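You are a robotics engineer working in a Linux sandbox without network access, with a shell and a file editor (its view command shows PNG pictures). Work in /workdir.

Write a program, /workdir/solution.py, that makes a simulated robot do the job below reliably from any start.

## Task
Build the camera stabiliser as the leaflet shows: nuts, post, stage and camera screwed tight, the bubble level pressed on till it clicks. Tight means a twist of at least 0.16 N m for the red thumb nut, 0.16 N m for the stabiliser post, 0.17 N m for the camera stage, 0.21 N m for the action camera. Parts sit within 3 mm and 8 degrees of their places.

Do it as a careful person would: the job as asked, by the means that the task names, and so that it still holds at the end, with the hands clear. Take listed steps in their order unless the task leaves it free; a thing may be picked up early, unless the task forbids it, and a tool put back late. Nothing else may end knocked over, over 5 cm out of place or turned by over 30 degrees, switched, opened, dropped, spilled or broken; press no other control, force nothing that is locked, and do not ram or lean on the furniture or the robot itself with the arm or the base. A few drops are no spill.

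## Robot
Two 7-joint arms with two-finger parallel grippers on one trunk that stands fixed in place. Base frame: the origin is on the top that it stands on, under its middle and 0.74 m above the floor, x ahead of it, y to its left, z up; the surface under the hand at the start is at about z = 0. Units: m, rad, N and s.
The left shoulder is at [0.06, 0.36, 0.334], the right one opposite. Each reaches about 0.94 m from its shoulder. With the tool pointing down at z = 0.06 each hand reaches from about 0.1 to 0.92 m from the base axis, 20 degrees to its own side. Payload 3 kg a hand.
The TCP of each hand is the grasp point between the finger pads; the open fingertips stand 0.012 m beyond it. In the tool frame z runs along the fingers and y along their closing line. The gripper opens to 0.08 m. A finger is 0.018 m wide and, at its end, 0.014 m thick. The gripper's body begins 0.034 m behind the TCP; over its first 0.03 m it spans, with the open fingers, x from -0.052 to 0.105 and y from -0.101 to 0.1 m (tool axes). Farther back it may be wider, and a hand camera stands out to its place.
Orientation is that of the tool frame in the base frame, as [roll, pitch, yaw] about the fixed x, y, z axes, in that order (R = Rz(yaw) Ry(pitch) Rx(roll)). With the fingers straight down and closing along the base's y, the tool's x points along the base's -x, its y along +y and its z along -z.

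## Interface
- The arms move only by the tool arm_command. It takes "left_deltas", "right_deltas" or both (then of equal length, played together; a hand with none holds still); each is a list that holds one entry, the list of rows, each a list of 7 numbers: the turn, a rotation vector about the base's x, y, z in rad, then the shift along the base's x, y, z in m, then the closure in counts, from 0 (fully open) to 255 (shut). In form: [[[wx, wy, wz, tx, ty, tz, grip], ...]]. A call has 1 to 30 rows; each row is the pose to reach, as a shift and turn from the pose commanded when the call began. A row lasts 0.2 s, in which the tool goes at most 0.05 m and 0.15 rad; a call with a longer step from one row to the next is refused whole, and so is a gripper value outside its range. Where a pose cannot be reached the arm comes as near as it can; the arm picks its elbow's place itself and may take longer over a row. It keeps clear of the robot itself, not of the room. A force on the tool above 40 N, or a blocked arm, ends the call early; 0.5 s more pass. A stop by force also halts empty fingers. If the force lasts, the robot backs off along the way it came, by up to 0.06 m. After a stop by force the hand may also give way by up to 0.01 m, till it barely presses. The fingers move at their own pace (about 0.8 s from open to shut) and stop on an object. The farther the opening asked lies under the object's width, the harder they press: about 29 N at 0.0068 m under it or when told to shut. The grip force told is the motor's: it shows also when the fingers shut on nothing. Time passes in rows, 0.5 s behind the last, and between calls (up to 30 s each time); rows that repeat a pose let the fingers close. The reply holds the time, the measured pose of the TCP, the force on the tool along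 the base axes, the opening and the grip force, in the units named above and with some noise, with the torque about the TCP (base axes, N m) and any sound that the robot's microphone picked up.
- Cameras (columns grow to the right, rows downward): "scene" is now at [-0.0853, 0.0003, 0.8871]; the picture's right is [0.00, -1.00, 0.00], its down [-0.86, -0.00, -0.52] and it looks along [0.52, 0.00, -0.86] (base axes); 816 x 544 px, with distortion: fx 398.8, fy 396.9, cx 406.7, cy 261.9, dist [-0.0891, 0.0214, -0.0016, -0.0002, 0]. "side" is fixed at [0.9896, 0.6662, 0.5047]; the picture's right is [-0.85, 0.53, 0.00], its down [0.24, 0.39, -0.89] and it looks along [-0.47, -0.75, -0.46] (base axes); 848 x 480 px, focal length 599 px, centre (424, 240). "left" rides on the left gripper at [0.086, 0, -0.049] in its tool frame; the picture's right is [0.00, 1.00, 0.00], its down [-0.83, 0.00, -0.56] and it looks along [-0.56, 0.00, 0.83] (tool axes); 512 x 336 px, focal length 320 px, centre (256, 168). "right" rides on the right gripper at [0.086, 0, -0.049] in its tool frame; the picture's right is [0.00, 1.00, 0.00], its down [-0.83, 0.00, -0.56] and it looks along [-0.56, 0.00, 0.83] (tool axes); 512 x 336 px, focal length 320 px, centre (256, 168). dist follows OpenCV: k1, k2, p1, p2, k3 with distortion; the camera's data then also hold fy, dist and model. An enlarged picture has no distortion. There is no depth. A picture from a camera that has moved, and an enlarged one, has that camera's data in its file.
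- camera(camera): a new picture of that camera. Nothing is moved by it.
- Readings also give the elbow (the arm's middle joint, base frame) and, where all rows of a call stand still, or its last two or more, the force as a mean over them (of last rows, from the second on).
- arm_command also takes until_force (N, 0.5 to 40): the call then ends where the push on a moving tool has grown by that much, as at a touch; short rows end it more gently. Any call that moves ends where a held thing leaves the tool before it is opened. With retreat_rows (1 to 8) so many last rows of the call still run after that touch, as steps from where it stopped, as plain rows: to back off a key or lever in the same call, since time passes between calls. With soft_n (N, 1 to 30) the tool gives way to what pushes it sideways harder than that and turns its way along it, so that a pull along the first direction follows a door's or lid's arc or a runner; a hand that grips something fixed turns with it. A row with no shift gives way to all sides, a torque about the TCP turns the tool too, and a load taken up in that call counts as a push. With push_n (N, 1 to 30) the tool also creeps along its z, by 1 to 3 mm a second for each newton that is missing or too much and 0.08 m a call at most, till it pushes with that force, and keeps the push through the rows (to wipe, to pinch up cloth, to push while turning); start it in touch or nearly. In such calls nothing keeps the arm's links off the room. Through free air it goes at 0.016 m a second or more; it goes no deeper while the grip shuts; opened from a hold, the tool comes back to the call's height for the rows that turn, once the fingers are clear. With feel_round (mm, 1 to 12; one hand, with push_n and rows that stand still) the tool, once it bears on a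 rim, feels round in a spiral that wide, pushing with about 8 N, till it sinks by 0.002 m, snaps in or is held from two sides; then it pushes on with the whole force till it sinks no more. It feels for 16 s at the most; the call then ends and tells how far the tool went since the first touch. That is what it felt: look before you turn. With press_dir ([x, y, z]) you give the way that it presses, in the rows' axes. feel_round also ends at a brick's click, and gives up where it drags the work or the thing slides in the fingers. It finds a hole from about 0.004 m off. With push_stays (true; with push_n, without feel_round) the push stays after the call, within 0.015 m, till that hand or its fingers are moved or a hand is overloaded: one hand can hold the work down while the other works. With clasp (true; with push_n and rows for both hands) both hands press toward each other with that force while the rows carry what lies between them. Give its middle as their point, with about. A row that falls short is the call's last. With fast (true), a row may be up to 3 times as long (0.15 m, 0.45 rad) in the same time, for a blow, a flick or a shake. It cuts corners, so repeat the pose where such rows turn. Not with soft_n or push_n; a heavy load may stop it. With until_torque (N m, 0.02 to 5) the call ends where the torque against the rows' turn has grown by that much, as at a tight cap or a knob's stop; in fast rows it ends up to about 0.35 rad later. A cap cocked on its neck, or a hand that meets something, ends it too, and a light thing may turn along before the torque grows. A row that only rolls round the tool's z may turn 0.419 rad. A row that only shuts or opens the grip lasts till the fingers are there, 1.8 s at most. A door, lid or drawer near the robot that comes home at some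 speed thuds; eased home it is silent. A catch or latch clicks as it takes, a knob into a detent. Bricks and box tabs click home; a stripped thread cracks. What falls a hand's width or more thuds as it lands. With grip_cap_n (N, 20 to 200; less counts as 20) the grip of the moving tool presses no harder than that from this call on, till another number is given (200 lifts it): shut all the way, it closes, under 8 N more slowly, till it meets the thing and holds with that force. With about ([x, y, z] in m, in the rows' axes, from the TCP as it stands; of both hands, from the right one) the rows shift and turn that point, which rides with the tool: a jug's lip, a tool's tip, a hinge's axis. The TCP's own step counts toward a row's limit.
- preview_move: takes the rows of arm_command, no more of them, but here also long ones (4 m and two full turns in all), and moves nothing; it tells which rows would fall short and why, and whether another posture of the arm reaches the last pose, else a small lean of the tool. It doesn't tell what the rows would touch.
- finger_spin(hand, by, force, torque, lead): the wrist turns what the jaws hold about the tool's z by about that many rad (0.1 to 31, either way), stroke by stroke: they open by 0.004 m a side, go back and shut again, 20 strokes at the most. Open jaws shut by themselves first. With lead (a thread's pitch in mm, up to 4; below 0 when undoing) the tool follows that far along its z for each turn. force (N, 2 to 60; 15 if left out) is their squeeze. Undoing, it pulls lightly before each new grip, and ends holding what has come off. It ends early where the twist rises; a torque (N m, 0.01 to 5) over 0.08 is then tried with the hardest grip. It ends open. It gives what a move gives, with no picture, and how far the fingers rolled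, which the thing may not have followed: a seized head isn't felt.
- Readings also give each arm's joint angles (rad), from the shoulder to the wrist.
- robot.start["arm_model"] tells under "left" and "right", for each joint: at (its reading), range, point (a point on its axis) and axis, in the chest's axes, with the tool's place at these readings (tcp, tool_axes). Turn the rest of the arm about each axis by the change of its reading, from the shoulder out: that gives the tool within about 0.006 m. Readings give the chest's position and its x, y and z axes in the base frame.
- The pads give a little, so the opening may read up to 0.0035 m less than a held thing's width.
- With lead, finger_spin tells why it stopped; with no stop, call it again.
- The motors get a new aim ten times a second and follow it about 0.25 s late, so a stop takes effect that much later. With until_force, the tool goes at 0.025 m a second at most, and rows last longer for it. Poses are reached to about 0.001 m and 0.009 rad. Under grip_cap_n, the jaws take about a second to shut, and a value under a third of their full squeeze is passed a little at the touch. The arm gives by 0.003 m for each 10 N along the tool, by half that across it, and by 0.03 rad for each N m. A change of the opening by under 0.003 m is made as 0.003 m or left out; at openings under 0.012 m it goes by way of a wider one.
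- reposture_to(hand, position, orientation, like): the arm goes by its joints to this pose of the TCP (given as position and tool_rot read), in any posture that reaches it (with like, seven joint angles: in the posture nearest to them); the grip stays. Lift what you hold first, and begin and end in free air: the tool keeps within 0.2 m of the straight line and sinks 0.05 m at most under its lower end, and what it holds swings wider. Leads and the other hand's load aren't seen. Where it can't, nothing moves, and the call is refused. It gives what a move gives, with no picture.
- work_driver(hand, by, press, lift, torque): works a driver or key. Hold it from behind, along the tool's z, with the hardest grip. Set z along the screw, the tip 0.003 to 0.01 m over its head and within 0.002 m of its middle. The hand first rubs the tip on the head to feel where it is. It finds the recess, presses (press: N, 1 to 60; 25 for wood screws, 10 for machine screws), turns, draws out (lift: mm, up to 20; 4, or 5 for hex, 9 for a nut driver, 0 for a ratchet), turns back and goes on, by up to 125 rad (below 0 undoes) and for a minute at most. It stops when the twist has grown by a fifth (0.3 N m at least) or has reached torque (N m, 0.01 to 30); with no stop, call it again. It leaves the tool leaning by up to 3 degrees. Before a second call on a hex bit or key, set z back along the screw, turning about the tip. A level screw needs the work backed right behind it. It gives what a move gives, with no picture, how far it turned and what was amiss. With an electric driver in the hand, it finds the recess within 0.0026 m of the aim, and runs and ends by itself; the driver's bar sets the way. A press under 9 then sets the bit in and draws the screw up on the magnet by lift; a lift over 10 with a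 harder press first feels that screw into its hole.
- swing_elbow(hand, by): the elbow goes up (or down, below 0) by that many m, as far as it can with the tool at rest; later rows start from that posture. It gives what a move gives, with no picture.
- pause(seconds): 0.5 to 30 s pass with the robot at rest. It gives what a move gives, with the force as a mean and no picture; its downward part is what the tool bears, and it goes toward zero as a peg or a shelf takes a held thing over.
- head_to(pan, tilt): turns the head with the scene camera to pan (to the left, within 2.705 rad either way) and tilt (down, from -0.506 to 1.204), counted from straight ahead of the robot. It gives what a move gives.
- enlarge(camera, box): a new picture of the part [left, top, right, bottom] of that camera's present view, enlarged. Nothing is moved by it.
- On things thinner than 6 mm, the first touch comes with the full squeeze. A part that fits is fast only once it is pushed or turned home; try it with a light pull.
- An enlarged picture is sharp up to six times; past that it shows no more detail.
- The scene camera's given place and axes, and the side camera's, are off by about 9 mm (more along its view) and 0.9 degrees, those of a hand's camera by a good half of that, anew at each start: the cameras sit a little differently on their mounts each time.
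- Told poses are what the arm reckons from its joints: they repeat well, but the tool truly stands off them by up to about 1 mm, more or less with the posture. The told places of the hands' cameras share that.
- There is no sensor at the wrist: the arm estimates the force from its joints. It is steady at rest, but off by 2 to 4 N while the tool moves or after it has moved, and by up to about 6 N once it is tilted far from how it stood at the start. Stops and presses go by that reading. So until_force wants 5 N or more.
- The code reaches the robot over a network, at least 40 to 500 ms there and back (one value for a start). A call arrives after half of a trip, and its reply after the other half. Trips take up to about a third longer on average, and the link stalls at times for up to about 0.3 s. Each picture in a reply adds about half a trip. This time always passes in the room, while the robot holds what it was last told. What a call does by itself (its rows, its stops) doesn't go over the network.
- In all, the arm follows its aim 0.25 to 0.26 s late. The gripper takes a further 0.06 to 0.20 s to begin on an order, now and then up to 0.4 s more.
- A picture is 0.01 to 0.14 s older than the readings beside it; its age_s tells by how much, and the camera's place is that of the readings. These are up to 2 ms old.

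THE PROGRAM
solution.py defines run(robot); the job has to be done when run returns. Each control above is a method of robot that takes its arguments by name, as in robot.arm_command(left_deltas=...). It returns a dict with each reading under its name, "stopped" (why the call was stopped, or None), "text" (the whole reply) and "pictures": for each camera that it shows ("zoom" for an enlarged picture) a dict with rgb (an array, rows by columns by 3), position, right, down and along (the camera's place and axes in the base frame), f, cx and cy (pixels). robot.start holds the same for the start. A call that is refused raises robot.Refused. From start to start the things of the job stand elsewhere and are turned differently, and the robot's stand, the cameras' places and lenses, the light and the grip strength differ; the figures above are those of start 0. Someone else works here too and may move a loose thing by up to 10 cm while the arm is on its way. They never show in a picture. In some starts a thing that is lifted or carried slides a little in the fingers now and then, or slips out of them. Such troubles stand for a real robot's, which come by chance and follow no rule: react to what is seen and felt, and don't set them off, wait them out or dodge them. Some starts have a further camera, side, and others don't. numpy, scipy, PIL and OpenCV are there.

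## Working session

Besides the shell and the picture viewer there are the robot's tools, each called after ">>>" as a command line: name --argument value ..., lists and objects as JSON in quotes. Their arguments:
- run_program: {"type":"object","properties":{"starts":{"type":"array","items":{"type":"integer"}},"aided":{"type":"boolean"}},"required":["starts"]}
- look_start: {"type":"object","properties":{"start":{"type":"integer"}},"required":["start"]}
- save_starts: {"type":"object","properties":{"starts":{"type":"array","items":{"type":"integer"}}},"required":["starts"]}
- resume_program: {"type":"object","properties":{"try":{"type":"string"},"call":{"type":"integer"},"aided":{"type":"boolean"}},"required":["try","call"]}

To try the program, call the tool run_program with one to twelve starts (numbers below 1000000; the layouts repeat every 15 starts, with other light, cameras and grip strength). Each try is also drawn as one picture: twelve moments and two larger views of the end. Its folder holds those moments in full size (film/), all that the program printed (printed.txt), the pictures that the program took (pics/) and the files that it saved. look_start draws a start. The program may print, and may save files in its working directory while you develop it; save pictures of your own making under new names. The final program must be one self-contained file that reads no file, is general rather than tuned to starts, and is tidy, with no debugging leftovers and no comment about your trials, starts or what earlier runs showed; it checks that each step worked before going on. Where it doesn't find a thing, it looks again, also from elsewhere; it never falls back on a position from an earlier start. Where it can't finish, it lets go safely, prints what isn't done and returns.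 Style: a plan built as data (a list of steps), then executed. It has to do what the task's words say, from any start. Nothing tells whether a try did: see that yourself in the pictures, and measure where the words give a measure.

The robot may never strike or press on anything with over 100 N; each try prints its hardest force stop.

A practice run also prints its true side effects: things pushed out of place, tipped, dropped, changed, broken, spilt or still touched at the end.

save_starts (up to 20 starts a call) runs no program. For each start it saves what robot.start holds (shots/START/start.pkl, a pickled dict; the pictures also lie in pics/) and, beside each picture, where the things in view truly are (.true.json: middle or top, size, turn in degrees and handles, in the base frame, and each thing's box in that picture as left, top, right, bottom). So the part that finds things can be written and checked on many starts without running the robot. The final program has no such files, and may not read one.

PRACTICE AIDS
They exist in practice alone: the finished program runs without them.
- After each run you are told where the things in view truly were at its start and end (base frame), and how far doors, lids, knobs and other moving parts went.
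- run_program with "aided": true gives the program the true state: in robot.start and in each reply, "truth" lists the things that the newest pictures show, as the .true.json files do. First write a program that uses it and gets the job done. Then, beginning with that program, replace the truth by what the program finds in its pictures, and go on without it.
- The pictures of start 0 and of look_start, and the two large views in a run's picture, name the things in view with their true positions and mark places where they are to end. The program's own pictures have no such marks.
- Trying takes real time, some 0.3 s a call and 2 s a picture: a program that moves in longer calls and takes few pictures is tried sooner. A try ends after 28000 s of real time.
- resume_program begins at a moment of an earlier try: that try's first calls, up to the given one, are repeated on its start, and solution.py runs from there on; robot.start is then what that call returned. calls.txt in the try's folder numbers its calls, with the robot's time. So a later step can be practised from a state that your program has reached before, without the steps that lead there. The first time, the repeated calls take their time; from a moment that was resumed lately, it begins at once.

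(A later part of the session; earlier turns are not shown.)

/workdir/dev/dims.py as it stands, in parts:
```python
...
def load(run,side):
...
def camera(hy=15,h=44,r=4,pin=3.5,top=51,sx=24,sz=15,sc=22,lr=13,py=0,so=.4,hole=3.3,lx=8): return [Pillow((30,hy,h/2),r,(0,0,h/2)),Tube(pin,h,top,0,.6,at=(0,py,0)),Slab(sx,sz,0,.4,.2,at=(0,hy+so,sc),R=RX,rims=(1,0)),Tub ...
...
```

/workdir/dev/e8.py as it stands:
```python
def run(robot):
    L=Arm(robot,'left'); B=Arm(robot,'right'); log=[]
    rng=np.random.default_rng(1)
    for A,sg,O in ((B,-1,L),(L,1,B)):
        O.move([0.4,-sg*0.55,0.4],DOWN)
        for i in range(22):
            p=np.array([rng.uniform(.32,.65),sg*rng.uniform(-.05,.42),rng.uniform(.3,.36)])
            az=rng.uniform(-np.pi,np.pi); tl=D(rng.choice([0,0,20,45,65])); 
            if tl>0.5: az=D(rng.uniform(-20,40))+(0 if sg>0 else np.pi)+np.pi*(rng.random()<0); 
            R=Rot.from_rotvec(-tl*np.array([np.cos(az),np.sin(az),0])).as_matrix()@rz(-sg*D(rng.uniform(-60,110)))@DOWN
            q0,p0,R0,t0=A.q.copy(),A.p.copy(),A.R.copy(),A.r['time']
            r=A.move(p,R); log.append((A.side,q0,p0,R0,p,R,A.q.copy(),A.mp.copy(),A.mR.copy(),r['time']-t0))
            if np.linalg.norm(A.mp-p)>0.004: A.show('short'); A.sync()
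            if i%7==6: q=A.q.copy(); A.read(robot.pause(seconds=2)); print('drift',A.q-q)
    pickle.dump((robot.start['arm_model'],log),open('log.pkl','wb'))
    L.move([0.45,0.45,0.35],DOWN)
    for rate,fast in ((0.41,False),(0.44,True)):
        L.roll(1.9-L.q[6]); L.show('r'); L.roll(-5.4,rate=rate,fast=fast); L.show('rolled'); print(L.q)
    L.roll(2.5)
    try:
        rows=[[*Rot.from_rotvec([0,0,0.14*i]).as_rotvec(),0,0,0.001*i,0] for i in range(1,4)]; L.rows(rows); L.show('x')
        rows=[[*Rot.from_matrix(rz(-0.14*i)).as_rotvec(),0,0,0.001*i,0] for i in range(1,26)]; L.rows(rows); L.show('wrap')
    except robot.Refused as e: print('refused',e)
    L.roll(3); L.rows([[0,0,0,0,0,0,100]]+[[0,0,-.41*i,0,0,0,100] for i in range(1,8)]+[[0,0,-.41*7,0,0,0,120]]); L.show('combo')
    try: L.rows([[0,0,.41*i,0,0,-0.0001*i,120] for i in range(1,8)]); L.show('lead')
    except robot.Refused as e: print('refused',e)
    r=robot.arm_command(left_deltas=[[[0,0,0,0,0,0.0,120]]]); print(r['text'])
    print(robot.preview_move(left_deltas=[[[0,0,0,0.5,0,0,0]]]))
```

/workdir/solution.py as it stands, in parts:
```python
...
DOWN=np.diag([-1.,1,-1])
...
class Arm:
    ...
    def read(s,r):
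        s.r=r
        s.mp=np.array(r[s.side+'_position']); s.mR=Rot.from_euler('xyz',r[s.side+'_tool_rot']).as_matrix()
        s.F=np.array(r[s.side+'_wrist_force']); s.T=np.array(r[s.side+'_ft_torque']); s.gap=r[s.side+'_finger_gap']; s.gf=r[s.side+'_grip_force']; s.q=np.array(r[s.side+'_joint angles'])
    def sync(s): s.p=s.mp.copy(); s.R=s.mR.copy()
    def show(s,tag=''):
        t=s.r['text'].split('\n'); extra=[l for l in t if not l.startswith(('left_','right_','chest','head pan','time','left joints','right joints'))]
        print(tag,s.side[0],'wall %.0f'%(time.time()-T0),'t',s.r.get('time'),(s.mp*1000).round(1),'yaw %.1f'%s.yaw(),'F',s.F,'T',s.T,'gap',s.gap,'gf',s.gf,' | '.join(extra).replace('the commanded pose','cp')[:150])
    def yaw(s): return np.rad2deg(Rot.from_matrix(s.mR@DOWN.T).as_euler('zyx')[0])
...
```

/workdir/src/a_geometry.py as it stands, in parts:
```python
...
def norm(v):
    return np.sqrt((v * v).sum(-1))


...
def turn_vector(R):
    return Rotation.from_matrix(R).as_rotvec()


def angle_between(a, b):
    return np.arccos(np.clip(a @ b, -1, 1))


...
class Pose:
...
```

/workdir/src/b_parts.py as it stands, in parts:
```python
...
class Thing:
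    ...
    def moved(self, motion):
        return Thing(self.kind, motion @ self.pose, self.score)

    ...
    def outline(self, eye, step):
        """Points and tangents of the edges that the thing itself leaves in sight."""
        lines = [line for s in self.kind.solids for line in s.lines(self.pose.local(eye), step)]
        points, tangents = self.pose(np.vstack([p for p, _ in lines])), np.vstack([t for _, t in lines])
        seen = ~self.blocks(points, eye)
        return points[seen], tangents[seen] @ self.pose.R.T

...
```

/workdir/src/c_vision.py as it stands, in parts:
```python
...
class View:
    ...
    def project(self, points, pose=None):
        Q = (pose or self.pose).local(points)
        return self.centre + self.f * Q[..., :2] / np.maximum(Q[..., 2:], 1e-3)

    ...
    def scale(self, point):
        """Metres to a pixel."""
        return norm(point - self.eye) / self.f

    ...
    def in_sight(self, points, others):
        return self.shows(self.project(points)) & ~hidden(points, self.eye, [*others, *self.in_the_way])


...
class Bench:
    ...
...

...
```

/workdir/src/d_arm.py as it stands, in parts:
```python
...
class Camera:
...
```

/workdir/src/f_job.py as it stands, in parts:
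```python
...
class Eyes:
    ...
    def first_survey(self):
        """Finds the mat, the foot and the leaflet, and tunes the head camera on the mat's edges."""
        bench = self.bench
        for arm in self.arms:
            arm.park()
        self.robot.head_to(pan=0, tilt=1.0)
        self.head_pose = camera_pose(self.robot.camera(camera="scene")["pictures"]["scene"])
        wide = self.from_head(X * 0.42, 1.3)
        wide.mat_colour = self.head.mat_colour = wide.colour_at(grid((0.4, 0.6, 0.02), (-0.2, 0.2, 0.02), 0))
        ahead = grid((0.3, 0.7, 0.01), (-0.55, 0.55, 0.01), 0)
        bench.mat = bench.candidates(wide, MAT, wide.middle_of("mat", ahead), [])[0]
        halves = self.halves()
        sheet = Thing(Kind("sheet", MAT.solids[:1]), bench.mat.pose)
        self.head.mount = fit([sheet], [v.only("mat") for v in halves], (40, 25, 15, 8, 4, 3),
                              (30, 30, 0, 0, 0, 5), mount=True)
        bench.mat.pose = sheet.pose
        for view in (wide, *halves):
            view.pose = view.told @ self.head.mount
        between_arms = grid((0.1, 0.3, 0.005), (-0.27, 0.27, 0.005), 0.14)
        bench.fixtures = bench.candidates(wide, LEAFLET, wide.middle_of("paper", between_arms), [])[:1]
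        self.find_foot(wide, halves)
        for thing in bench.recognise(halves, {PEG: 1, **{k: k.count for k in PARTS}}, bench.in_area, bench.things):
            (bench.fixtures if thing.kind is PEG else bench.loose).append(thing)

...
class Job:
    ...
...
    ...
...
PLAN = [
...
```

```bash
                arm.run(course)
                return arm.snap(points)
        raise Failed("found no place to look from")

    def calibrate(self, arm):
        """Finds how a hand camera sits on its mount, from views all round the foot."""
        bench, views = self.bench, []
        first = not any(a.calibrated for a in self.arms)
        seen_from_head, others = bench.foot.pose, bench.apart_from(bench.mat, bench.foot)
        view = self.look(arm, around(bench.foot.centre, 0.16), 0.27, bench.foot, margin=0.035)
        foot = bench.candidates(view, FOOT, view.project(bench.foot.centre), others)[0]
        if foot.score < PLAUSIBLE:
            raise Failed("the foot is not where it was")
        views.append(view)
        outward = np.sign(arm.shoulder[1])
        for yaw, tip, distance in ((-60, 0, 0.24), (-125, 10, 0.2), (-30, 28, 0.2), (10, -12, 0.16),
                                   (50, 0, 0.15), (95, 20, 0.22), (70, -10, 0.24)):
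            for farther in (0, 0.04, 0.08, 0.13):
                R = turn(Z * yaw * DEG * outward) @ turn(-Y * tip * DEG) @ DOWN
                pose = Pose(foot.centre - R @ arm.lens(Z * (distance + farther)), R)
                course = Course(arm, FULL_GAP).travel(pose, 0.035)
                if course and course.is_clear([pose], 0.03):
                    arm.run(course)
                    views.append(arm.snap(np.vstack([foot.hull, around(foot.centre, 0.12)])))
                    fit([foot], views[-1:], (12, 8, 4), (10, 10, 0, 0, 0, 3), others)
                    arm.camera.mount = fit([foot], views, (10, 6, 3, 2), (10, 10, 0.3, 0, 0, 2), others, mount=True)
                    break
        arm.camera.mount = fit([foot], views, (2, 1.5, 1, 1), (3, 3, 0.3, 0, 0, 1), others, mount=True)
        if len(views) < 5 or min(likeness(foot, [v], others) for v in views) < PLAUSIBLE:
            arm.camera.mount = Pose()
            raise Failed("the views of the foot do not agree")
        arm.calibrated = True
        yaw = seen_from_head.yaw + wrapped(foot.pose.yaw - seen_from_head.yaw, np.pi)
        motion = upright(np.r_[foot.pose.p[:2], MAT_HEIGHT], yaw) @ seen_from_head.inverse()
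        head_was_off = first and norm(foot.pose.p - seen_from_head.p) < 0.03
        for thing in bench.things if head_was_off else bench.built:
            thing.pose = motion @ thing.pose
        if head_was_off:
            self.head.mount = self.head_pose.inverse() @ motion @ self.head_pose @ self.head.mount

    def examine(self, arm, thing):
        """Measures a loose part from two sides, and brings its neighbours up to date."""
        bench, kind, place = self.bench, thing.kind, thing.centre
        first = self.look(arm, around(place, 0.12), 0.17 + 1.5 * kind.radius, thing)

        def near(points):
            return norm((points - place)[..., :2]) < 0.115

        stale = [t for t in bench.loose if t is thing or norm((t.centre - place)[:2]) < 0.09 and t.kind is not POST
                 and first.in_sight(t.hull[::7], bench.apart_from(t, bench.mat)).mean() > 0.7]
        found = bench.recognise([first], Counter(t.kind for t in stale), near, bench.apart_from(*stale))
        for old, new in sorted(product(stale, found), key=lambda pair: norm(pair[0].centre - pair[1].centre)):
            if old.kind is new.kind and old in stale and new in found:
                old.pose, old.score = new.pose, new.score
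                stale.remove(old)
                found.remove(new)
        if thing in stale:
            bench.loose.remove(thing)
            self.dismissed += [place] * bool(thing.score < CLEAR)
            raise Failed(f"the {kind.name} is not where it was seen")
        views = [first, self.look(arm, around(thing.centre, kind.radius + 0.025), 0.13 + 1.5 * kind.radius, thing, first)]
        others = bench.apart_from(thing)
        anchor = thing.pose(kind.solids[0].pose.p)
        guesses = [bench.candidates(view, kind, view.project(anchor), others) for view in views]
        crossing = nearest_to_rays([v.eye for v in views], [g[0].centre for g in guesses])
        guesses = [g.moved(Pose(crossing - g.centre)) for g in (*guesses[0][:3], *guesses[1][:3])] + [copy(thing)]
        for guess in guesses:
            fit([guess], views, (5, 3, 2, 1.5, 1), (4, 4, 4, 8, 8, 8), others)
            guess.score = likeness(guess, views, others)
        best = max(guesses, key=lambda g: g.score)
        if min(likeness(best, [view], others) for view in views) < PLAUSIBLE:
            bench.loose.remove(thing)
            self.dismissed += [place] * bool(thing.score < CLEAR)
            raise Failed(f"the two views of the {kind.name} do not agree")
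        if kind.reversible and best.pose.axis[2] < 0:
            best.pose = best.pose.turned(best.pose.R[:, 0] * np.pi, best.centre)
        if best.pose.tilt < 3 * DEG:
            best.pose = best.pose.turned(swing(best.pose.axis, Z), best.centre)
        height = bench.height_over_ground(kind, best.pose)
        thing.pose, thing.score = best.pose.shifted(-Z * height * (abs(height) < 2.5 * MM)), best.score

    def follow_work(self, view, also_hiding=()):
        """Follows the work, which stands loose on the mat."""
        bench = self.bench
        for thing in reversed(bench.built):
            thing.pose = thing.pose.shifted(Z * (MAT_HEIGHT - bench.foot.pose.p[2]))
        others = [*bench.apart_from(bench.mat, *bench.built), *also_hiding]
        fit(bench.built, [view], (5, 3, 2, 1), (3, 3, 0.3, 0, 0, 1.5), others)


def nearest_to_rays(eyes, points):
    across = [np.eye(3) - np.outer(d, d) for d in unit(np.array(points) - eyes)]
    return np.linalg.solve(sum(across) + 1e-3 * np.eye(3), sum(A @ p for A, p in zip(across, points)) + 1e-3 * points[0])


class Job:
    def __init__(self, robot, plan):
        self.robot, self.bench, self.to_do = robot, Bench(), list(plan)
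        self.arms = [Arm(robot, side, self.bench) for side in ("right", "left")]
        self.eyes = Eyes(robot, self.bench, self.arms)

    # ---- places

    def seat(self, step):
        return self.bench.foot.pose @ Pose(np.array(step.seat) * MM)

    def pin(self, step):
        """The built part that carries a step's pin, and the pin's tip in that part's frame."""
        seat, tips = self.seat(step), []
        for thing in self.bench.built:
            on_axis = norm(seat.local(thing.hull)[:, :2]) < 2 * MM
            if on_axis.any():
                tips.append((np.r_[seat.p[:2], thing.hull[on_axis, 2].max()], thing))
        tip, thing = max(tips, key=lambda t: t[0][2])
        return thing, thing.pose.local(tip)

    def foreseen(self, kind):
        """The bench without loose parts, as it will be when a kind has its turn."""
        bench = copy(self.bench)
        earlier = takewhile(lambda step: step.kind is not kind, self.to_do)
        bench.built = [*bench.built, *(Thing(s.kind, self.seat(s)) for s in earlier if s.seat)]
        bench.loose = []
        return bench

    # ---- taking and laying down

    def way_to_grasp(self, arm, thing, grasp):
        """The course to just before a grasp, and the one that goes on till the part is lifted."""
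        before = Course(arm, grasp.gap).travel(grasp.before)
        lifted = before.straight(grasp.pose, close_to=[thing])
        return before, lifted.straight(grasp.pose.shifted(Z * BACK_OFF), HAIR, [thing]).but(load=grasp.load)

    def grip(self, arm, thing, grasp, course):
        """Goes to a part, takes a last look at it and closes the fingers on it."""
        arm.run(course)
        others = self.bench.apart_from(thing)
        view, seen = arm.snap(around(thing.centre, thing.kind.radius + 0.012)), copy(thing)
        fit([seen], [view], (3, 2, 1), (1.5, 1.5, 0.2, 0, 0, 0 if thing.kind.round else 2), others)
        if view.in_sight(seen.hull, others).mean() > 0.5 and likeness(seen, [view], others) < PLAUSIBLE:
            raise Failed(f"the {thing.kind.name} has moved")
        goal = seen.pose @ thing.pose.inverse() @ grasp.pose
        arm.settle(goal.shifted(-goal.axis * (BACK_OFF - 0.01)))
        if arm.go(goal, 0.01, until_force=TOUCH) and (goal.p - arm.pose.p) @ goal.axis > 2.5 * MM:
            raise Failed(f"the fingers met something on their way to the {thing.kind.name}")
        arm.set_gap(0)
        if abs(arm.gap - grasp.width + 1.5 * MM) > 3.5 * MM:
            raise Failed(f"the fingers did not close well on the {thing.kind.name}")
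        arm.load = seen.moved(arm.pose.inverse())
        arm.load.pose = arm.load.pose.shifted(Y * (grasp.load.pose.p - arm.load.pose.p))

    def lift(self, arm, thing):
        self.bench.loose.remove(thing)
        if thing.kind is POST and thing.pose.tilt < DEG:
            self.bench.fixtures.append(Thing(PIN, thing.pose))
        arm.go(arm.aim.shifted(Z * 0.02), 0.007)
        if arm.go(arm.aim.shifted(Z * (BACK_OFF - 0.02)), 0.02):
            raise Failed(f"the {thing.kind.name} does not come up")

    def measure_load(self, arm, view):
        """Finds how the held part lies in the fingers now. Returns it where the view shows it."""
        part = arm.load.moved(view.tool)
        fit([part], [view], (5, 3, 2, 1.5, 1), (2, 2, 2, 4, 4, 0 if part.kind.round and part.pose.tilt < 0.2 else 4))
        if view.in_sight(part.hull, []).mean() > 0.25:
            if likeness(part, [view]) < PLAUSIBLE * 0.6:
                raise Failed(f"the {part.kind.name} does not lie in the fingers as it should")
            arm.load = part.moved(view.tool.inverse())
        return arm.load.moved(view.tool)

    def let_go(self, arm):
        """Opens the fingers and backs off."""
        arm.load = None
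        arm.set_gap(min(FULL_GAP, arm.gap + 0.012))
        arm.go(arm.aim.shifted(-arm.aim.axis * BACK_OFF), 0.02)

    def lay_down(self, arm):
        """Puts the held part on a free spot of the mat, as nearly ready for mounting as can be."""
        bench, load, gap = self.bench, arm.load, min(FULL_GAP, arm.gap + 0.012)
        later = self.foreseen(load.kind)
        crowded = copy(later)
        crowded.loose = bench.loose
        spots = free_spots(crowded, load.kind, np.array([0.5, 0.5 * arm.shoulder[1], 0]))
        for (_, landing), spot in product(landings(load, arm.pose.R, gap)[:6], spots):
            poses = [upright(spot, yaw) @ landing for yaw in np.arange(0, 360, 30) * DEG]
            for pose in sorted(poses, key=lambda p: abs(lean_and_roll(arm.pose, p)[1]) + 2 * p.axis @ unit(arm.shoulder - spot)):
                part, hand = load.moved(pose), Course(arm, gap)
                away = line(pose, pose.shifted(-pose.axis * BACK_OFF), 0.01)
                if not (hand.is_clear([pose, *away], 0.01, [part])
                        and bench.is_clear(np.insert(part.hull + Z * 3 * MM, 3, 0, axis=1), 0.012, [part])):
                    continue
                course = hand.travel(pose.shifted(Z * 0.035))
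                if course.straight(pose, close_to=[part]).straight(away[-1], close_to=[part]):
                    arm.run(course)
                    arm.go(pose, 0.01, until_force=TOUCH)
                    up = max((*load.kind.ready, *load.kind.rests), key=lambda up: part.pose.R[2] @ up)
                    part.pose = part.pose.turned(swing(part.pose.R @ up, Z), part.centre)
                    part.pose = part.pose.shifted(-Z * bench.height_over_ground(part.kind, part.pose))
                    bench.loose.append(part)
                    return self.let_go(arm)
        raise Failed(f"found no place to put the {load.kind.name} down")

    def restage(self, arm, thing):
        """Moves a part to where it is easier to take, and sets it upright. Tells whether it could."""
        ranked = []
        for grasp in grasps(self.bench, thing, False):
            ways = landings(grasp.load, grasp.pose.R, grasp.gap)
            if ways:
                ranked.append((ways[0][0] + 0.3 * grasp.cost + 0.02 * abs(lean_and_roll(arm.pose, grasp.pose)[1]), grasp))
        for _, grasp in sorted(ranked, key=lambda r: r[0])[:30]:
            course, lifted = self.way_to_grasp(arm, thing, grasp)
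            if lifted:
                self.grip(arm, thing, grasp, course)
                self.lift(arm, thing)
                self.measure_load(arm, arm.snap(arm.load.moved(arm.pose).hull))
                self.lay_down(arm)
                return True
        return False

    def choose(self, kind):
        """The loose part of a kind that is surest to be one, searched for if need be."""
        for find in (self.eyes.survey, lambda: self.eyes.search(kind)):
            if not any(t.kind is kind for t in self.bench.loose):
                find()
        things = [t for t in self.bench.loose if t.kind is kind]
        if not things:
            self.eyes.dismissed = []
            raise Failed(f"no {kind.name} is to be seen")
        return min(things, key=lambda t: (t.score < CLEAR) + norm(t.centre - self.bench.foot.centre))

    def fetch(self, step):
        """Takes a part so that it can be mounted; it is restaged first where it lies badly."""
        thing = self.choose(step.kind)
        for _ in range(4):
            for arm in self.eyes.nearest_arms(thing.centre + Y * step.side * 0.15):
                self.eyes.examine(self.eyes.take(arm), thing)
                options = grasps(self.bench, thing, True)
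                options.sort(key=lambda g: g.cost + 0.08 * abs(lean_and_roll(arm.pose, g.pose)[1]))
                for grasp in options[:16]:
                    course, lifted = self.way_to_grasp(arm, thing, grasp)
                    with self.bench.without(thing):
                        possible = lifted and self.way_to_seat(lifted, step)
                    if possible:
                        self.grip(arm, thing, grasp, course)
                        self.lift(arm, thing)
                        return arm
                if self.restage(arm, thing):
                    thing = self.bench.loose[-1]
                    break
            else:
                break
        raise Failed(f"found no way to take the {step.kind.name}")

    # ---- mounting

    def lowest(self, tool, tip):
        """A tool pose, raised so far that the palm stays over a pin's tip."""
        return raised(tool, tip[2] - PALM + 3 * MM) if norm((tool.p - tip)[:2]) < 0.02 else tool

    def way_to_seat(self, course, step):
        """The course, carried on till its load hangs over its pin."""
        seat, (carrier, tip) = self.seat(step), self.pin(step)
        tip = carrier.pose(tip)
        tools = [seat @ upright((0, 0, 0), yaw * DEG) @ course.load.pose.inverse()
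                 for yaw in sorted(range(-180, 180, 15), key=abs)]
        if step.kind.round:
            tools.sort(key=lambda t: abs(lean_and_roll(course.pose, t)[1]) + abs(wrapped(t.yaw - np.pi)))
        for tool in tools:
            low = self.lowest(tool.shifted(Z * MM), tip)
            opened = course.but(gap=min(FULL_GAP, course.gap + 0.012 * (course.arm.load is not None)))
            away = line(low, low.shifted(-low.axis * BACK_OFF), 0.01)
            if opened.is_clear([low, *away], CLOSE, self.bench.built):
                over = course.travel(tool.shifted(Z * (tip[2] - seat.p[2] + HOVER)))
                if over.straight(low, close_to=self.bench.built).straight(away[-1], close_to=self.bench.built):
                    return over
        return course.but(q=None)

    def free_roll(self, arm, sense):
        """How far the hand can roll where it is."""
        course = Course(arm)
        room = course.roll_room(sense)
        for angle in np.arange(0.2, room + 0.2, 0.2):
            if not course.is_clear([arm.pose.turned(Z * sense * angle)], CLOSE, self.bench.built):
                return angle - 0.2
        return room

    def line_up(self, arm, step):
        """Brings the held part over its pin by sight. Returns the pin's tip and the tool's pose at home."""
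        for _ in range(3):
            carrier, tip = self.pin(step)
            part = arm.load.moved(arm.pose)
            view = arm.snap(np.vstack([part.hull, around(carrier.pose(tip), 0.04)]))
            part = self.measure_load(arm, view)
            self.eyes.follow_work(view, [part])
            others, carrier = [part, *self.bench.apart_from(carrier, self.bench.mat)], copy(carrier)
            fit([carrier], [view], (1.5, 1, 1), (1, 1, 0.3, 0, 0, 1 if carrier.kind is FOOT else 3), others)
            if view.in_sight(carrier.hull, others).mean() > 0.15 and likeness(carrier, [view], others) < PLAUSIBLE:
                raise Failed("the work is not where it was")
            tip = carrier.pose(tip)
            level = part.pose.turned(swing(part.pose.axis, Z))
            over = Pose(np.r_[tip[:2], tip[2] + HOVER], level.R) @ arm.load.pose.inverse()
            if norm((part.pose.p - tip)[:2]) < 1.5 * MM and part.pose.tilt < 2 * DEG:
                break
            arm.aim = arm.pose
            arm.go(over, 0.02)
        return tip, over.shifted(Z * (self.seat(step).p[2] - tip[2] - HOVER))

    def thread_on(self, arm, step):
        """Lowers the held part onto its pin, as far as it goes without force."""
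        for attempt in range(4):
            tip, home = self.line_up(arm, step)
            length = tip[2] - self.seat(step).p[2]
            arm.settle(home.shifted(Z * (length + 3 * MM)), arm.load.pose.p)
            goal = self.lowest(home, tip)

            def is_on():
                needed = 1.5 * MM if step.action is not Job.slide_on else length - (goal.p - home.p)[2] - 3 * MM
                return home.p[2] + length - arm.pose.p[2] > needed

            if arm.go(goal, 0.005, until_force=TOUCH) and not is_on() and attempt:
                arm.follow([arm.aim] * 3, push_n=TOUCH, feel_round=3 + attempt, press_dir=[0, 0, -1])
                arm.go(Pose(np.r_[arm.aim.p[:2], goal.p[2]], arm.aim.R), 0.005, until_force=TOUCH)
            if is_on():
                return home.shifted((arm.pose.p - home.p) * (1, 1, 0))
            arm.go(raised(arm.aim, home.p[2] + length + HOVER), 0.01)
        raise Failed(f"the {step.kind.name} does not go onto its pin")

    def sight(self, arm, step):
        """Looks at a step's pin. Returns the part on it, and how far it stands above its seat."""
        bench, kind = self.bench, step.kind
        carrier, tip = self.pin(step)
        length = carrier.pose(tip)[2] - self.seat(step).p[2]
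        part = Thing(kind, self.seat(step))
        reach = kind.radius if kind.round else 1.5 * kind.radius
        view = self.eyes.look(arm, around(part.pose(Z * kind.height / 2), reach + 0.04), 0.14 + 1.5 * reach, part)
        self.eyes.follow_work(view, [part])
        others, guesses = bench.apart_from(bench.mat), []
        for height, yaw in product(np.arange(0, length, 3 * MM), range(0, 360, 360 if kind.round else 12)):
            guesses.append(Thing(kind, self.seat(step) @ upright(Z * height, yaw * DEG)))
            slide(view, guesses[-1], others, 1.5 * MM)
        guesses = sorted(guesses, key=lambda g: -g.score)[:4]
        for guess in guesses:
            guess.pose = upright(np.r_[self.seat(step).p[:2], guess.pose.p[2]], guess.pose.yaw)
            fit([guess], [view], (3, 2, 1.5, 1), (0.2, 0.2, 3, 0, 0, 0 if kind.round else 8), others)
            guess.score = likeness(guess, [view], others)
        part = max(guesses, key=lambda g: g.score)
        if part.score < PLAUSIBLE:
            raise Failed(f"the {kind.name} is not on its pin")
        return part, part.pose.p[2] - self.seat(step).p[2]

    def take_hold(self, arm, part):
        """Grips a part that sits on its pin, from above."""
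        self.bench.loose.append(part)
        try:
            for grasp in sorted(grasps(self.bench, part, True), key=lambda g: g.cost + 0.1 * abs(wrapped(g.pose.yaw - np.pi))):
                course, lifted = self.way_to_grasp(arm, part, grasp)
                if lifted and grasp.pose.axis[2] < -0.99:
                    return self.grip(arm, part, grasp, course)
            raise Failed(f"found no way to grip the {part.kind.name} on its pin")
        finally:
            self.bench.loose.remove(part)

    def mount(self, step, drive_home, tolerance):
        arm = self.fetch(step)
        arm.run(self.way_to_seat(Course(arm), step))
        if step.turns and step.kind.round:
            arm.roll(self.free_roll(arm, 1))
        home = self.thread_on(arm, step)
        for attempt in range(3):
            drive_home(arm, step, home, attempt)
            self.let_go(arm)
            with self.bench.with_(Thing(step.kind, self.seat(step))):
                pass
            part, height = self.sight(arm, step)
            if height < tolerance:
                part.pose = upright(self.seat(step).p, part.pose.yaw)
                return self.bench.built.append(part)
            self.take_hold(arm, part)
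            home = arm.aim.shifted(-Z * height)
        raise Failed(f"the {step.kind.name} does not go home")

    def push_down(self, arm, step, home, again):
        if again:
            arm.go(home, 0.003, until_force=2 * TOUCH)

    def push_to_click(self, arm, step, home, again):
        arm.go(Pose(np.r_[arm.aim.p[:2], home.p[2] - 0.012], arm.aim.R), 0.001, until_force=PRESS)
        arm.go(raised(arm.aim, arm.pose.p[2]))

    def turn_tight(self, arm, step, home, again):
        """Screws the held part down in strokes, slowly near the end, till the wrist feels it tight."""
        width, axis = arm.gap, arm.pose(arm.load.pose.p)
        turned, quick_till = 0.0, 0 if again else (step.turns - 1.5) * 2 * np.pi
        while turned < (step.turns + 3) * 2 * np.pi:
            stroke, start = self.free_roll(arm, -1), arm.pose
            rate = ROW_ROLL if turned + stroke < quick_till else 0.12
            sink = min(stroke * THREAD_PITCH / (2 * np.pi), max(0.0, arm.aim.p[2] - home.p[2]))
            if stroke > 0.3 and arm.roll(-stroke, rate, sink, axis, until_torque=SNUG):
                if arm.roll(-0.15, 0.01, until_torque=SNUG):
                    return
                stroke = -lean_and_roll(start, arm.pose)[1] % (2 * np.pi)
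            turned += stroke
            arm.load = None
            arm.set_gap(width + 0.012 if step.kind.round else FULL_GAP)
            arm.aim = arm.pose
            arm.go(Pose(np.r_[axis[:2], max(arm.pose.p[2], home.p[2])], turn(swing(arm.pose.axis, -Z)) @ arm.pose.R))
            back = self.free_roll(arm, 1)
            arm.roll(back if step.kind.round else np.pi * (back >= np.pi))
            arm.set_gap(0)
            if abs(arm.gap - width) > 3 * MM:
                raise Failed(f"the {step.kind.name} has come off its thread")
            axis = arm.aim.p
        raise Failed(f"the {step.kind.name} does not get tight")

    # ---- the steps

    def look_round(self, step):
        self.bench.__init__()
        self.eyes.first_survey()

    def slide_on(self, step):
        self.mount(step, self.push_down, 2.2 * MM)

    def screw_on(self, step):
        self.mount(step, self.turn_tight, 1.5 * MM)

    def press_on(self, step):
        self.mount(step, self.push_to_click, 1.2 * MM)

    def make_room(self, step):
        """Moves those parts away that the hand could not reach beside the finished stabiliser."""
        for thing in list(self.bench.loose):
            if thing.kind is not POST and norm((thing.centre - self.bench.foot.centre)[:2]) < 0.2:
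                if not any(g.margin == WIDE for g in grasps(self.foreseen(thing.kind), thing, False)):
                    arm = self.eyes.take(self.eyes.nearest_arms(thing.centre + Y * 0.15)[0])
                    self.eyes.examine(arm, thing)
                    self.restage(arm, thing)

    def point_handle(self, step):
        """Swings the handle round on the post till it points as the leaflet shows."""
        bench, seated = self.bench, next(s for s in PLAN if s.kind is HANDLE)
        for _ in range(3):
            handle = next(t for t in bench.built if t.kind is HANDLE)
            off = wrapped(bench.foot.pose.yaw - handle.pose.yaw)
            if abs(off) < 3 * DEG:
                return
            arm = self.eyes.take(self.eyes.nearest_arms(handle.centre + Y * 0.15)[0])
            with bench.without(handle):
                self.take_hold(arm, handle)
                arm.roll(np.sign(off) * min(abs(off), self.free_roll(arm, np.sign(off))), ROW_TURN)
                self.let_go(arm)
                handle.pose = upright(handle.pose.p, self.sight(arm, seated)[0].pose.yaw)
        raise Failed("the handle does not stay as it is turned")

    def finish(self, step):
        for arm in self.arms:
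            arm.park()

    # ---- carrying out the plan

    def free_hands(self):
        """After a failure: puts down what is held, and backs off."""
        for arm in self.arms:
            arm.aim = arm.pose
            if arm.load:
                try:
                    arm.go(raised(arm.pose, max(t.top for t in self.bench.built) + arm.load.kind.height + 0.04), 0.01)
                    self.lay_down(arm)
                except Failed:
                    if arm.load:
                        self.let_go(arm)
            elif norm(arm.pose.p - arm.berth.p) > 0.01:
                self.let_go(arm)

    def carry_out(self):
        while self.to_do:
            step = self.to_do[0]
            for attempt in range(6):
                try:
                    if attempt and self.bench.built:
                        self.eyes.survey()
                    step.action(self, step)
                    break
                except (Failed, self.robot.Refused) as trouble:
                    print(f"{step.name}: {trouble}")
                    self.free_hands()
            else:
                self.finish(step)
                return
            self.to_do.pop(0)


@dataclass(eq=False)
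class Step:
    name: str
    action: object
    kind: Kind = None
    seat: tuple = None        # the part's place in the foot's frame, in mm
    turns: float = 0          # about how long its thread is
    side: int = 1             # the hand that is preferred: 1 is the left one


STUDS = (STUD_SPACING, -STUD_SPACING)
PLAN = [
    Step("look round", Job.look_round),
    *[Step("put on a large counterweight", Job.slide_on, LARGE, (x, 0, z), side=-1) for z in (12, 22) for x in STUDS],
    *[Step("put on a small counterweight", Job.slide_on, SMALL, (x, 0, 32), side=-1) for x in STUDS],
    *[Step("screw on a thumb nut", Job.screw_on, NUT, (x, 0, 41), turns=6, side=-1) for x in STUDS],
    Step("make room round the foot", Job.make_room),
    Step("screw on the post", Job.screw_on, POST, (0, 0, 12), turns=5),
    Step("put on the bearing ring", Job.slide_on, RING, (0, 0, 128)),
    Step("put on the handle", Job.slide_on, HANDLE, (0, 0, 136)),
    Step("point the handle ahead", Job.point_handle),
    Step("put on the collar", Job.slide_on, COLLAR, (0, 0, 156)),
    Step("screw on the stage", Job.screw_on, STAGE, (0, 0, 167.5), turns=3),
    Step("screw on the camera", Job.screw_on, CAMERA, (0, 0, 189.5), turns=3.25),
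    Step("press on the bubble level", Job.press_on, LEVEL, (0, 0, 233.5)),
    Step("take the hands away", Job.finish),
]


def run(robot):
    job = Job(robot, PLAN)
    job.carry_out()
    print("Not done: " + ", ".join(step.name for step in job.to_do) if job.to_do else "The stabiliser is built.")
E
python - <<'E'
p='/workdir/src/f_job.py'; s=open(p).read()
s=s.replace('''            with self.bench.with_(Thing(step.kind, self.seat(step))):
                pass
''','')
open(p,'w').write(s)
p='/workdir/src/c_vision.py'; s=open(p).read()
s=s.replace('''    def apart_from(self''','''    @property
    def foot(self):
        return self.built[0]

    @contextmanager
    def without(self, thing):
        things = self.loose if thing in self.loose else self.built
        index = things.index(thing)
        things.remove(thing)
        try:
            yield
        finally:
            things.insert(index, thing)

    def apart_from(self''')
open(p,'w').write(s)
p='/workdir/src/a_geometry.py'; s=open(p).read()
s=s.replace("from copy import copy\n","from collections import Counter\nfrom contextlib import contextmanager\nfrom copy import copy\n").replace("from itertools import product","from itertools import product, takewhile")
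open(p,'w').write(s)
E
```

```text
(no output)
```

```bash
cd /workdir; cat > dev/wrap.py <<'E'


# ======== DEV HARNESS
import pickle,time as _time,base64,traceback,functools,types
np.set_printoptions(precision=1,suppress=True,linewidth=250); cv2.setNumThreads(1)
_log=open(OPT.get('log','log.txt'),'w'); _S=types.SimpleNamespace(n=0,t=0,depth=0,truth=[],views=[],job=None,t0=_time.time(),pic=0)
def L(*a): print('%5d %6.1f'%(_S.n,_S.t),' '*_S.depth,*a,file=_log,flush=True)
def PS(p): return '%s yaw %.1f tilt %.1f'%(p.p*1000,p.yaw/DEG,p.tilt/DEG)
def TS(t):
    s='%s %s s%.2f'%(t.kind.name,PS(t.pose),t.score)
    c=[u for u in _S.truth if u['name']==t.kind.name and 'tilt' in u]
    if c:
        u=min(c,key=lambda u:norm(t.centre-u['centre'])); s+=' | err %s true yaw %s tilt %s'%((t.centre-u['centre'])*1000,u['yaw'],u['tilt'])
    return s
class Proxy:
    def __init__(s,r,start): s._r=r; s.start=start; s.Refused=r.Refused
    def __getattr__(s,name):
        def call(**kw):
            _S.n+=1
            try: r=getattr(s._r,name)(**kw)
            except s._r.Refused as e: _S.n-=OPT.get('refused_uncounted',0); L('REFUSED',name,e); raise
            _S.t=r.get('time',_S.t)
            if r.get('truth') and r.get('pictures'): _S.truth=r['truth']
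            side=kw.get('hand') or ('left' if 'left_deltas' in kw else 'right' if 'right_deltas' in kw else None)
            if side:
                rows=np.array(kw.get(side+'_deltas',[[[0]*7]])[0]); R=Rotation.from_euler('xyz',r[side+'_tool_rot']).as_matrix()
                extra=[l for l in r['text'].split('\n') if l and not l.startswith(('left_','right_','chest','head pan','time','left joints','right joints'))]
                L('.',side[0],name[:4],'n%d'%len(rows),'g%d'%rows[-1][6],{k:v for k,v in kw.items() if k.startswith(('until','push','feel'))} or '','p',np.array(r[side+'_position'])*1000,'yaw %.1f tilt %.1f'%(Pose(R=R@DOWN).yaw/DEG,angle_between(R[:,2],-Z)/DEG),'F',r[side+'_wrist_force'],'T',r[side+'_ft_torque'],'gap %.1f gf %.0f'%(r[side+'_finger_gap']*1000,r[side+'_grip_force']),'q',np.array(r[side+'_joint angles']) if len(rows)>8 else '',' | '.join(extra)[:260])
            return r
        return call
def _draw(view,things):
    im=view.rgb[...,::-1].clip(0,255).astype('u1').copy()
    for t in things:
        P,T=t.outline(view.eye,max(5*view.scale(t.centre),1*MM)); P=P[view.in_sight(P,[o for o in things if o is not t])]
        for u in view.project(P): cv2.circle(im,(int(round(u[0])),int(round(u[1]))),0,(255,0,255),-1)
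    return im
def _save(tag,extra=()):
    if not OPT.get('pics',1): _S.views=[]; return
    b=_S.job.bench; things=[t for t in [*b.things,*extra] if t]
    for v in _S.views[-3:]:
        _S.pic+=1; ex=[a.load.moved(v.tool) for a in _S.job.arms if a.load and hasattr(v,'tool') and tag in('line_up','measure_load')]
        try: cv2.imwrite('v%04d_%d_%s.jpg'%(_S.n,_S.pic,tag),_draw(v,things+ex),[1,80])
        except Exception as e: L('draw failed',e)
    _S.views=[]
def _wrap(cls,name,after=None,save=False):
    f=getattr(cls,name)
    @functools.wraps(f)
    def g(self,*a,**k):
        c0=_time.process_time(); L('>',name,*[x.kind.name if isinstance(x,Thing) else x.side if isinstance(x,Arm) else x.name if isinstance(x,Kind) else '' for x in a]); _S.depth+=1
        try:
            r=f(self,*a,**k)
            if after: after(self,r,*a)
            if save: _save(name,[r[0]] if name=='sight' else [])
            return r
        except Failed as e:
            L('FAILED',e); _save('failed_'+name); raise
        finally:
            _S.depth-=1
            if _time.process_time()-c0>8: L('cpu',name,'%.0f'%(_time.process_time()-c0))
    setattr(cls,name,g)
def _all(self,r,*a):
    for t in self.bench.things: L(TS(t))
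_snap=Camera.snap
def snap(self,*a): v=_snap(self,*a); _S.views.append(v); return v
Camera.snap=snap
_lk=likeness
def likeness(thing,views,others=()):
    s=_lk(thing,views,others)
    import sys
    fn=sys._getframe(1).f_code.co_name
    if fn in('grip','measure_load','line_up'): L('likeness',fn,'%.2f'%s,TS(thing))
    return s
_wrap(Eyes,'first_survey',_all,True); _wrap(Eyes,'survey',_all,True); _wrap(Eyes,'search',_all,True)
_wrap(Eyes,'calibrate',lambda s,r,a:(L('mount',a.camera.mount.p*1000,turn_vector(a.camera.mount.R)/DEG,a.camera.mat_colour),_all(s,r)),True)
_wrap(Eyes,'examine',lambda s,r,a,t:L(TS(t)),True)
_wrap(Job,'grip',lambda s,r,a,t,g,c:L('grasp',PS(g.pose),'gap %.0f margin %.0f cost %.2f'%(g.gap*1000,g.margin*1000,g.cost),'load',PS(a.load.pose)),True)
_wrap(Job,'line_up',lambda s,r,a,st:L('tip',r[0]*1000,'home',PS(r[1]),'load',PS(a.load.pose),'foot',PS(s.bench.foot.pose)),True)
_wrap(Job,'sight',lambda s,r,a,st:L('height %.1f'%(r[1]*1000),TS(r[0]),'foot',PS(s.bench.foot.pose)),True)
for _n in ('restage','lay_down','fetch','thread_on','turn_tight','push_to_click','free_hands','take_hold'): _wrap(Job,_n,None,_n=='restage')
_KINDS={k.name:k for k in (*PARTS,FOOT,PEG,PIN,MAT,LEAFLET)}
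def _dump(job):
    b=job.bench; T=lambda ts:[(t.kind.name,t.pose.p.tolist(),t.pose.R.tolist(),float(t.score)) for t in ts]; P=lambda p:(p.p.tolist(),p.R.tolist())
    st={k:v for k,v in job.robot.start.items() if k not in('pictures','truth','text')}; st['text']=''
    st['pictures']={c:{k:(v.shape if k=='rgb' else np.array(v).tolist()) for k,v in p.items()} for c,p in job.robot.start['pictures'].items()}
    return dict(start=st,mat=T([b.mat]),fixtures=T(b.fixtures),built=T(b.built),loose=T(b.loose),left=len(job.to_do),n=_S.n,head=P(job.eyes.head_pose),
        cams=[(P(c.mount),c.mat_colour.tolist()) for c in [a.camera for a in job.arms]+[job.eyes.head]],cal=[a.calibrated for a in job.arms],closure=[a.closure for a in job.arms])
def _step(f):
    def g(job,step):
        k=len(PLAN)-len(job.to_do)
        if k>=OPT.get('stop',99): raise SystemError
        L('=== STEP',k,step.name,'wall %.0f'%(_time.time()-_S.t0))
        if k and OPT.get('pics',1) and not getattr(step,'dumped',0): open('state%02d.txt'%k,'w').write(repr(_dump(job))); step.dumped=1
        return f(job,step)
    return g
_ACT={s:s.action for s in PLAN}
def run(robot):
    st=OPT.get('state')
    if st:
        for p in st['start']['pictures'].values(): p['rgb']=np.zeros(p['rgb'],'u1')
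    job=_S.job=Job(Proxy(robot,st['start'] if st else robot.start),PLAN)
    if st:
        b=job.bench; T=lambda ts:[Thing(_KINDS[n],Pose(p,R),s) for n,p,R,s in ts]
        b.mat,=T(st['mat']); b.fixtures,b.built,b.loose=T(st['fixtures']),T(st['built']),T(st['loose']); job.to_do=job.to_do[-st['left']:]; _S.n=st['n']; job.eyes.head_pose=Pose(*st['head'])
        for c,(m,col) in zip([a.camera for a in job.arms]+[job.eyes.head],st['cams']): c.mount,c.mat_colour=Pose(*m),np.array(col)
        for a,c,cl in zip(job.arms,st['cal'],st['closure']): a.calibrated=c; a.closure=cl; a.read(robot.start); a.aim=a.pose
    for s in PLAN: s.action=_step(_ACT[s]); s.dumped=0
    try:
        if 'extra' in globals(): extra(job)
        else: job.carry_out()
    except SystemError: pass
    except Exception: L(traceback.format_exc()); print(traceback.format_exc()[-500:])
    L('END left',len(job.to_do)); print('left',len(job.to_do),'t',_S.t,'wall %.0f'%(_time.time()-_S.t0))
E
cat > dev/build.py <<'E'
import glob,sys
src=''.join(open(f).read().rstrip('\n')+'\n\n\n' for f in sorted(glob.glob('/workdir/src/[a-z]_*.py'))).rstrip('\n')+'\n'
if sys.argv[1:]!=['final']:
    o=dict(a.split('=') for a in sys.argv[1:]); opt={k:(eval(open(v).read()) if k=='state' else int(v)) for k,v in o.items() if k!='extra'}
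    src+='\nOPT=%r\n'%opt+open('/workdir/dev/wrap.py').read()+(open(o['extra']).read() if 'extra' in o else '')
    if 'state' in opt: print('resume at call',opt['state']['n'])
compile(src,'solution.py','exec'); open('/workdir/solution.py','w').write(src); print(src.count('\n'),'lines')
E
sed -i 's/needed = 1.5 \* MM if step.action is not Job.slide_on else/needed = 1.5 * MM if step.turns or step.kind is LEVEL else/' src/f_job.py
cat >> dev/t1.py <<'E'
    pickle.dump([(t.kind.name,t.pose.p+off,t.pose.R) for t in [B.mat,foot,*lf,*F]],open(f'tmp/world{s%15}.pkl','wb'))
E
(python dev/t1.py 15 16 17 18 19 20 > tmp/o1.txt &  python dev/t1.py 21 22 23 24 25 26 > tmp/o2.txt; wait); grep -A1 '^[12]' tmp/o1.txt tmp/o2.txt -h | grep -v '^--' | cut -c1-200 | awk 'NR%2==0'; python dev/build.py stop=2
```

```text
     [] [] [(array([0.419, 0.276, 0.012]), 0.31)]
     ['large cou e3 t17/16 s0.28'] [] [(array([0.416, 0.175, 0.012]), 0.57)]
     [] [] [(array([0.419, 0.276, 0.012]), 0.55)]
     [] [] [(array([0.416, 0.275, 0.012]), 0.61)]
     ['large cou e4 t0/25 s0.41', 'red thumb e4 t0/26 s0.43', 'red thumb e10 t0/0 s0.65'] [] [(array([0.419, 0.276, 0.012]), 0.5)]
     ['bubble le e8 t88/89 s0.58'] [] [(array([0.413, 0.274, 0.012]), 0.52)]
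     ['action ca e8 t91/90 s0.42'] [] [(array([0.419, 0.176, 0.012]), 0.59)]
     ['small cou e7 t0/22 s0.48'] [] [(array([0.421, 0.376, 0.012]), 0.62)]
     [] [] [(array([0.42 , 0.176, 0.012]), 0.56)]
     ['gimbal ha e8 t89/90 s0.34'] [] [(array([0.419, 0.376, 0.012]), 0.57)]
     ['action ca e8 t90/90 s0.61'] [] [(array([0.421, 0.276, 0.012]), 0.5)]
     [] [] [(array([0.417, 0.275, 0.012]), 0.49)]
1872 lines
```

>>> run_program --starts '[15,16]' --aided true

```text
start 15: the program ran to its end; ended at 98 s after 54 calls; force stops 0; side effects: none; picture: runs/014_start15/film.png
truly, at the start (base frame, m): large counterweight middle [0.311, -0.319, 0.005], turned -131.0 degrees; large counterweight middle [0.411, -0.161, 0.017], turned -104.0 degrees; small counterweight middle [0.495, -0.149, 0.017], turned 82.0 degrees; large counterweight middle [0.621, -0.231, 0.017], turned -150.0 degrees; large counterweight middle [0.571, -0.392, 0.005], turned 117.0 degrees; small counterweight middle [0.426, -0.358, 0.013], turned 2.0 degrees; bearing ring middle [0.671, -0.051, 0.012], turned -159.0 degrees; gimbal handle middle [0.395, 0.27, 0.052], turned -147.0 degrees; top collar middle [0.641, 0.302, 0.018], turned -47.0 degrees; red thumb nut middle [0.374, -0.051, 0.019], turned -92.0 degrees; red thumb nut middle [0.331, -0.241, 0.013], turned 81.0 degrees; stabiliser post middle [0.41, 0.2, 0.095], turned 90.0 degrees; camera stage middle [0.484, 0.296, 0.026], turned 102.0 degrees; action camera middle [0.551, 0.274, 0.032], turned 89.0 degrees; bubble level middle [0.655, 0.109, 0.019], turned -105.0 degrees; stabiliser foot middle [0.495, 0.0, 0.039], turned 90.0 degrees
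truly, at the end (base frame, m): large counterweight middle [0.311, -0.319, 0.005], turned -131.0 degrees; large counterweight middle [0.495, 0.072, 0.029], turned -178.0 degrees; small counterweight middle [0.495, -0.149, 0.017], turned 82.0 degrees; large counterweight middle [0.621, -0.231, 0.017], turned -150.0 degrees; large counterweight middle [0.571, -0.392, 0.005], turned 117.0 degrees; small counterweight middle [0.426, -0.358, 0.013], turned 2.0 degrees; bearing ring middle [0.671, -0.051, 0.012], turned -159.0 degrees; gimbal handle middle [0.395, 0.27, 0.052], turned -147.0 degrees; top collar middle [0.641, 0.302, 0.018], turned -47.0 degrees; red thumb nut middle [0.374, -0.051, 0.019], turned -92.0 degrees; red thumb nut middle [0.331, -0.241, 0.013], turned 81.0 degrees; stabiliser post middle [0.41, 0.2, 0.095], turned 90.0 degrees; camera stage middle [0.484, 0.296, 0.026], turned 102.0 degrees; action camera middle [0.551, 0.274, 0.032], turned 89.0 degrees; bubble level middle [0.655, 0.109, 0.019], turned -105.0 degrees; stabiliser foot middle [0.495, 0.0, 0.039], turned 90.0 degrees
left 17 t 98.2 wall 107

start 16: the program ran to its end; ended at 107 s after 61 calls; force stops 0; side effects: none; picture: runs/014_start16/film.png
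truly, at the start (base frame, m): large counterweight middle [0.63, -0.295, 0.017], turned 69.0 degrees; large counterweight middle [0.332, -0.467, 0.011], turned 168.0 degrees; small counterweight middle [0.376, -0.366, 0.017], turned -1.0 degrees; large counterweight middle [0.582, -0.505, 0.005], turned 66.0 degrees; large counterweight middle [0.585, -0.395, 0.017], turned 144.0 degrees; small counterweight middle [0.298, -0.373, 0.005], turned 19.0 degrees; bearing ring middle [0.648, 0.237, 0.016], turned 28.0 degrees; gimbal handle middle [0.48, 0.174, 0.026], turned -58.0 degrees; top collar middle [0.618, 0.138, 0.018], turned -149.0 degrees; red thumb nut middle [0.613, -0.186, 0.019], turned -155.0 degrees; red thumb nut middle [0.486, -0.459, 0.012], turned -59.0 degrees; stabiliser post middle [0.41, 0.1, 0.095], turned 90.0 degrees; camera stage middle [0.498, 0.107, 0.026], turned 151.0 degrees; action camera middle [0.347, 0.131, 0.032], turned -121.0 degrees; bubble level middle [0.607, -0.068, 0.019], turned -95.0 degrees; stabiliser foot middle [0.495, -0.1, 0.039], turned 90.0 degrees
truly, at the end (base frame, m): large counterweight middle [0.495, -0.028, 0.029], turned -20.0 degrees; large counterweight middle [0.332, -0.467, 0.011], turned 168.0 degrees; small counterweight middle [0.376, -0.366, 0.017], turned -1.0 degrees; large counterweight middle [0.582, -0.505, 0.005], turned 66.0 degrees; large counterweight middle [0.585, -0.395, 0.017], turned 143.0 degrees; small counterweight middle [0.298, -0.373, 0.005], turned 19.0 degrees; bearing ring middle [0.648, 0.237, 0.016], turned 28.0 degrees; gimbal handle middle [0.48, 0.174, 0.026], turned -58.0 degrees; top collar middle [0.618, 0.138, 0.018], turned -149.0 degrees; red thumb nut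 middle [0.613, -0.186, 0.019], turned -155.0 degrees; red thumb nut middle [0.486, -0.459, 0.012], turned -61.0 degrees; stabiliser post middle [0.41, 0.1, 0.095], turned 90.0 degrees; camera stage middle [0.498, 0.107, 0.026], turned 151.0 degrees; action camera middle [0.347, 0.132, 0.032], turned -121.0 degrees; bubble level middle [0.607, -0.068, 0.019], turned -95.0 degrees; stabiliser foot middle [0.495, -0.101, 0.039], turned 90.0 degrees
left 17 t 106.5 wall 130
```

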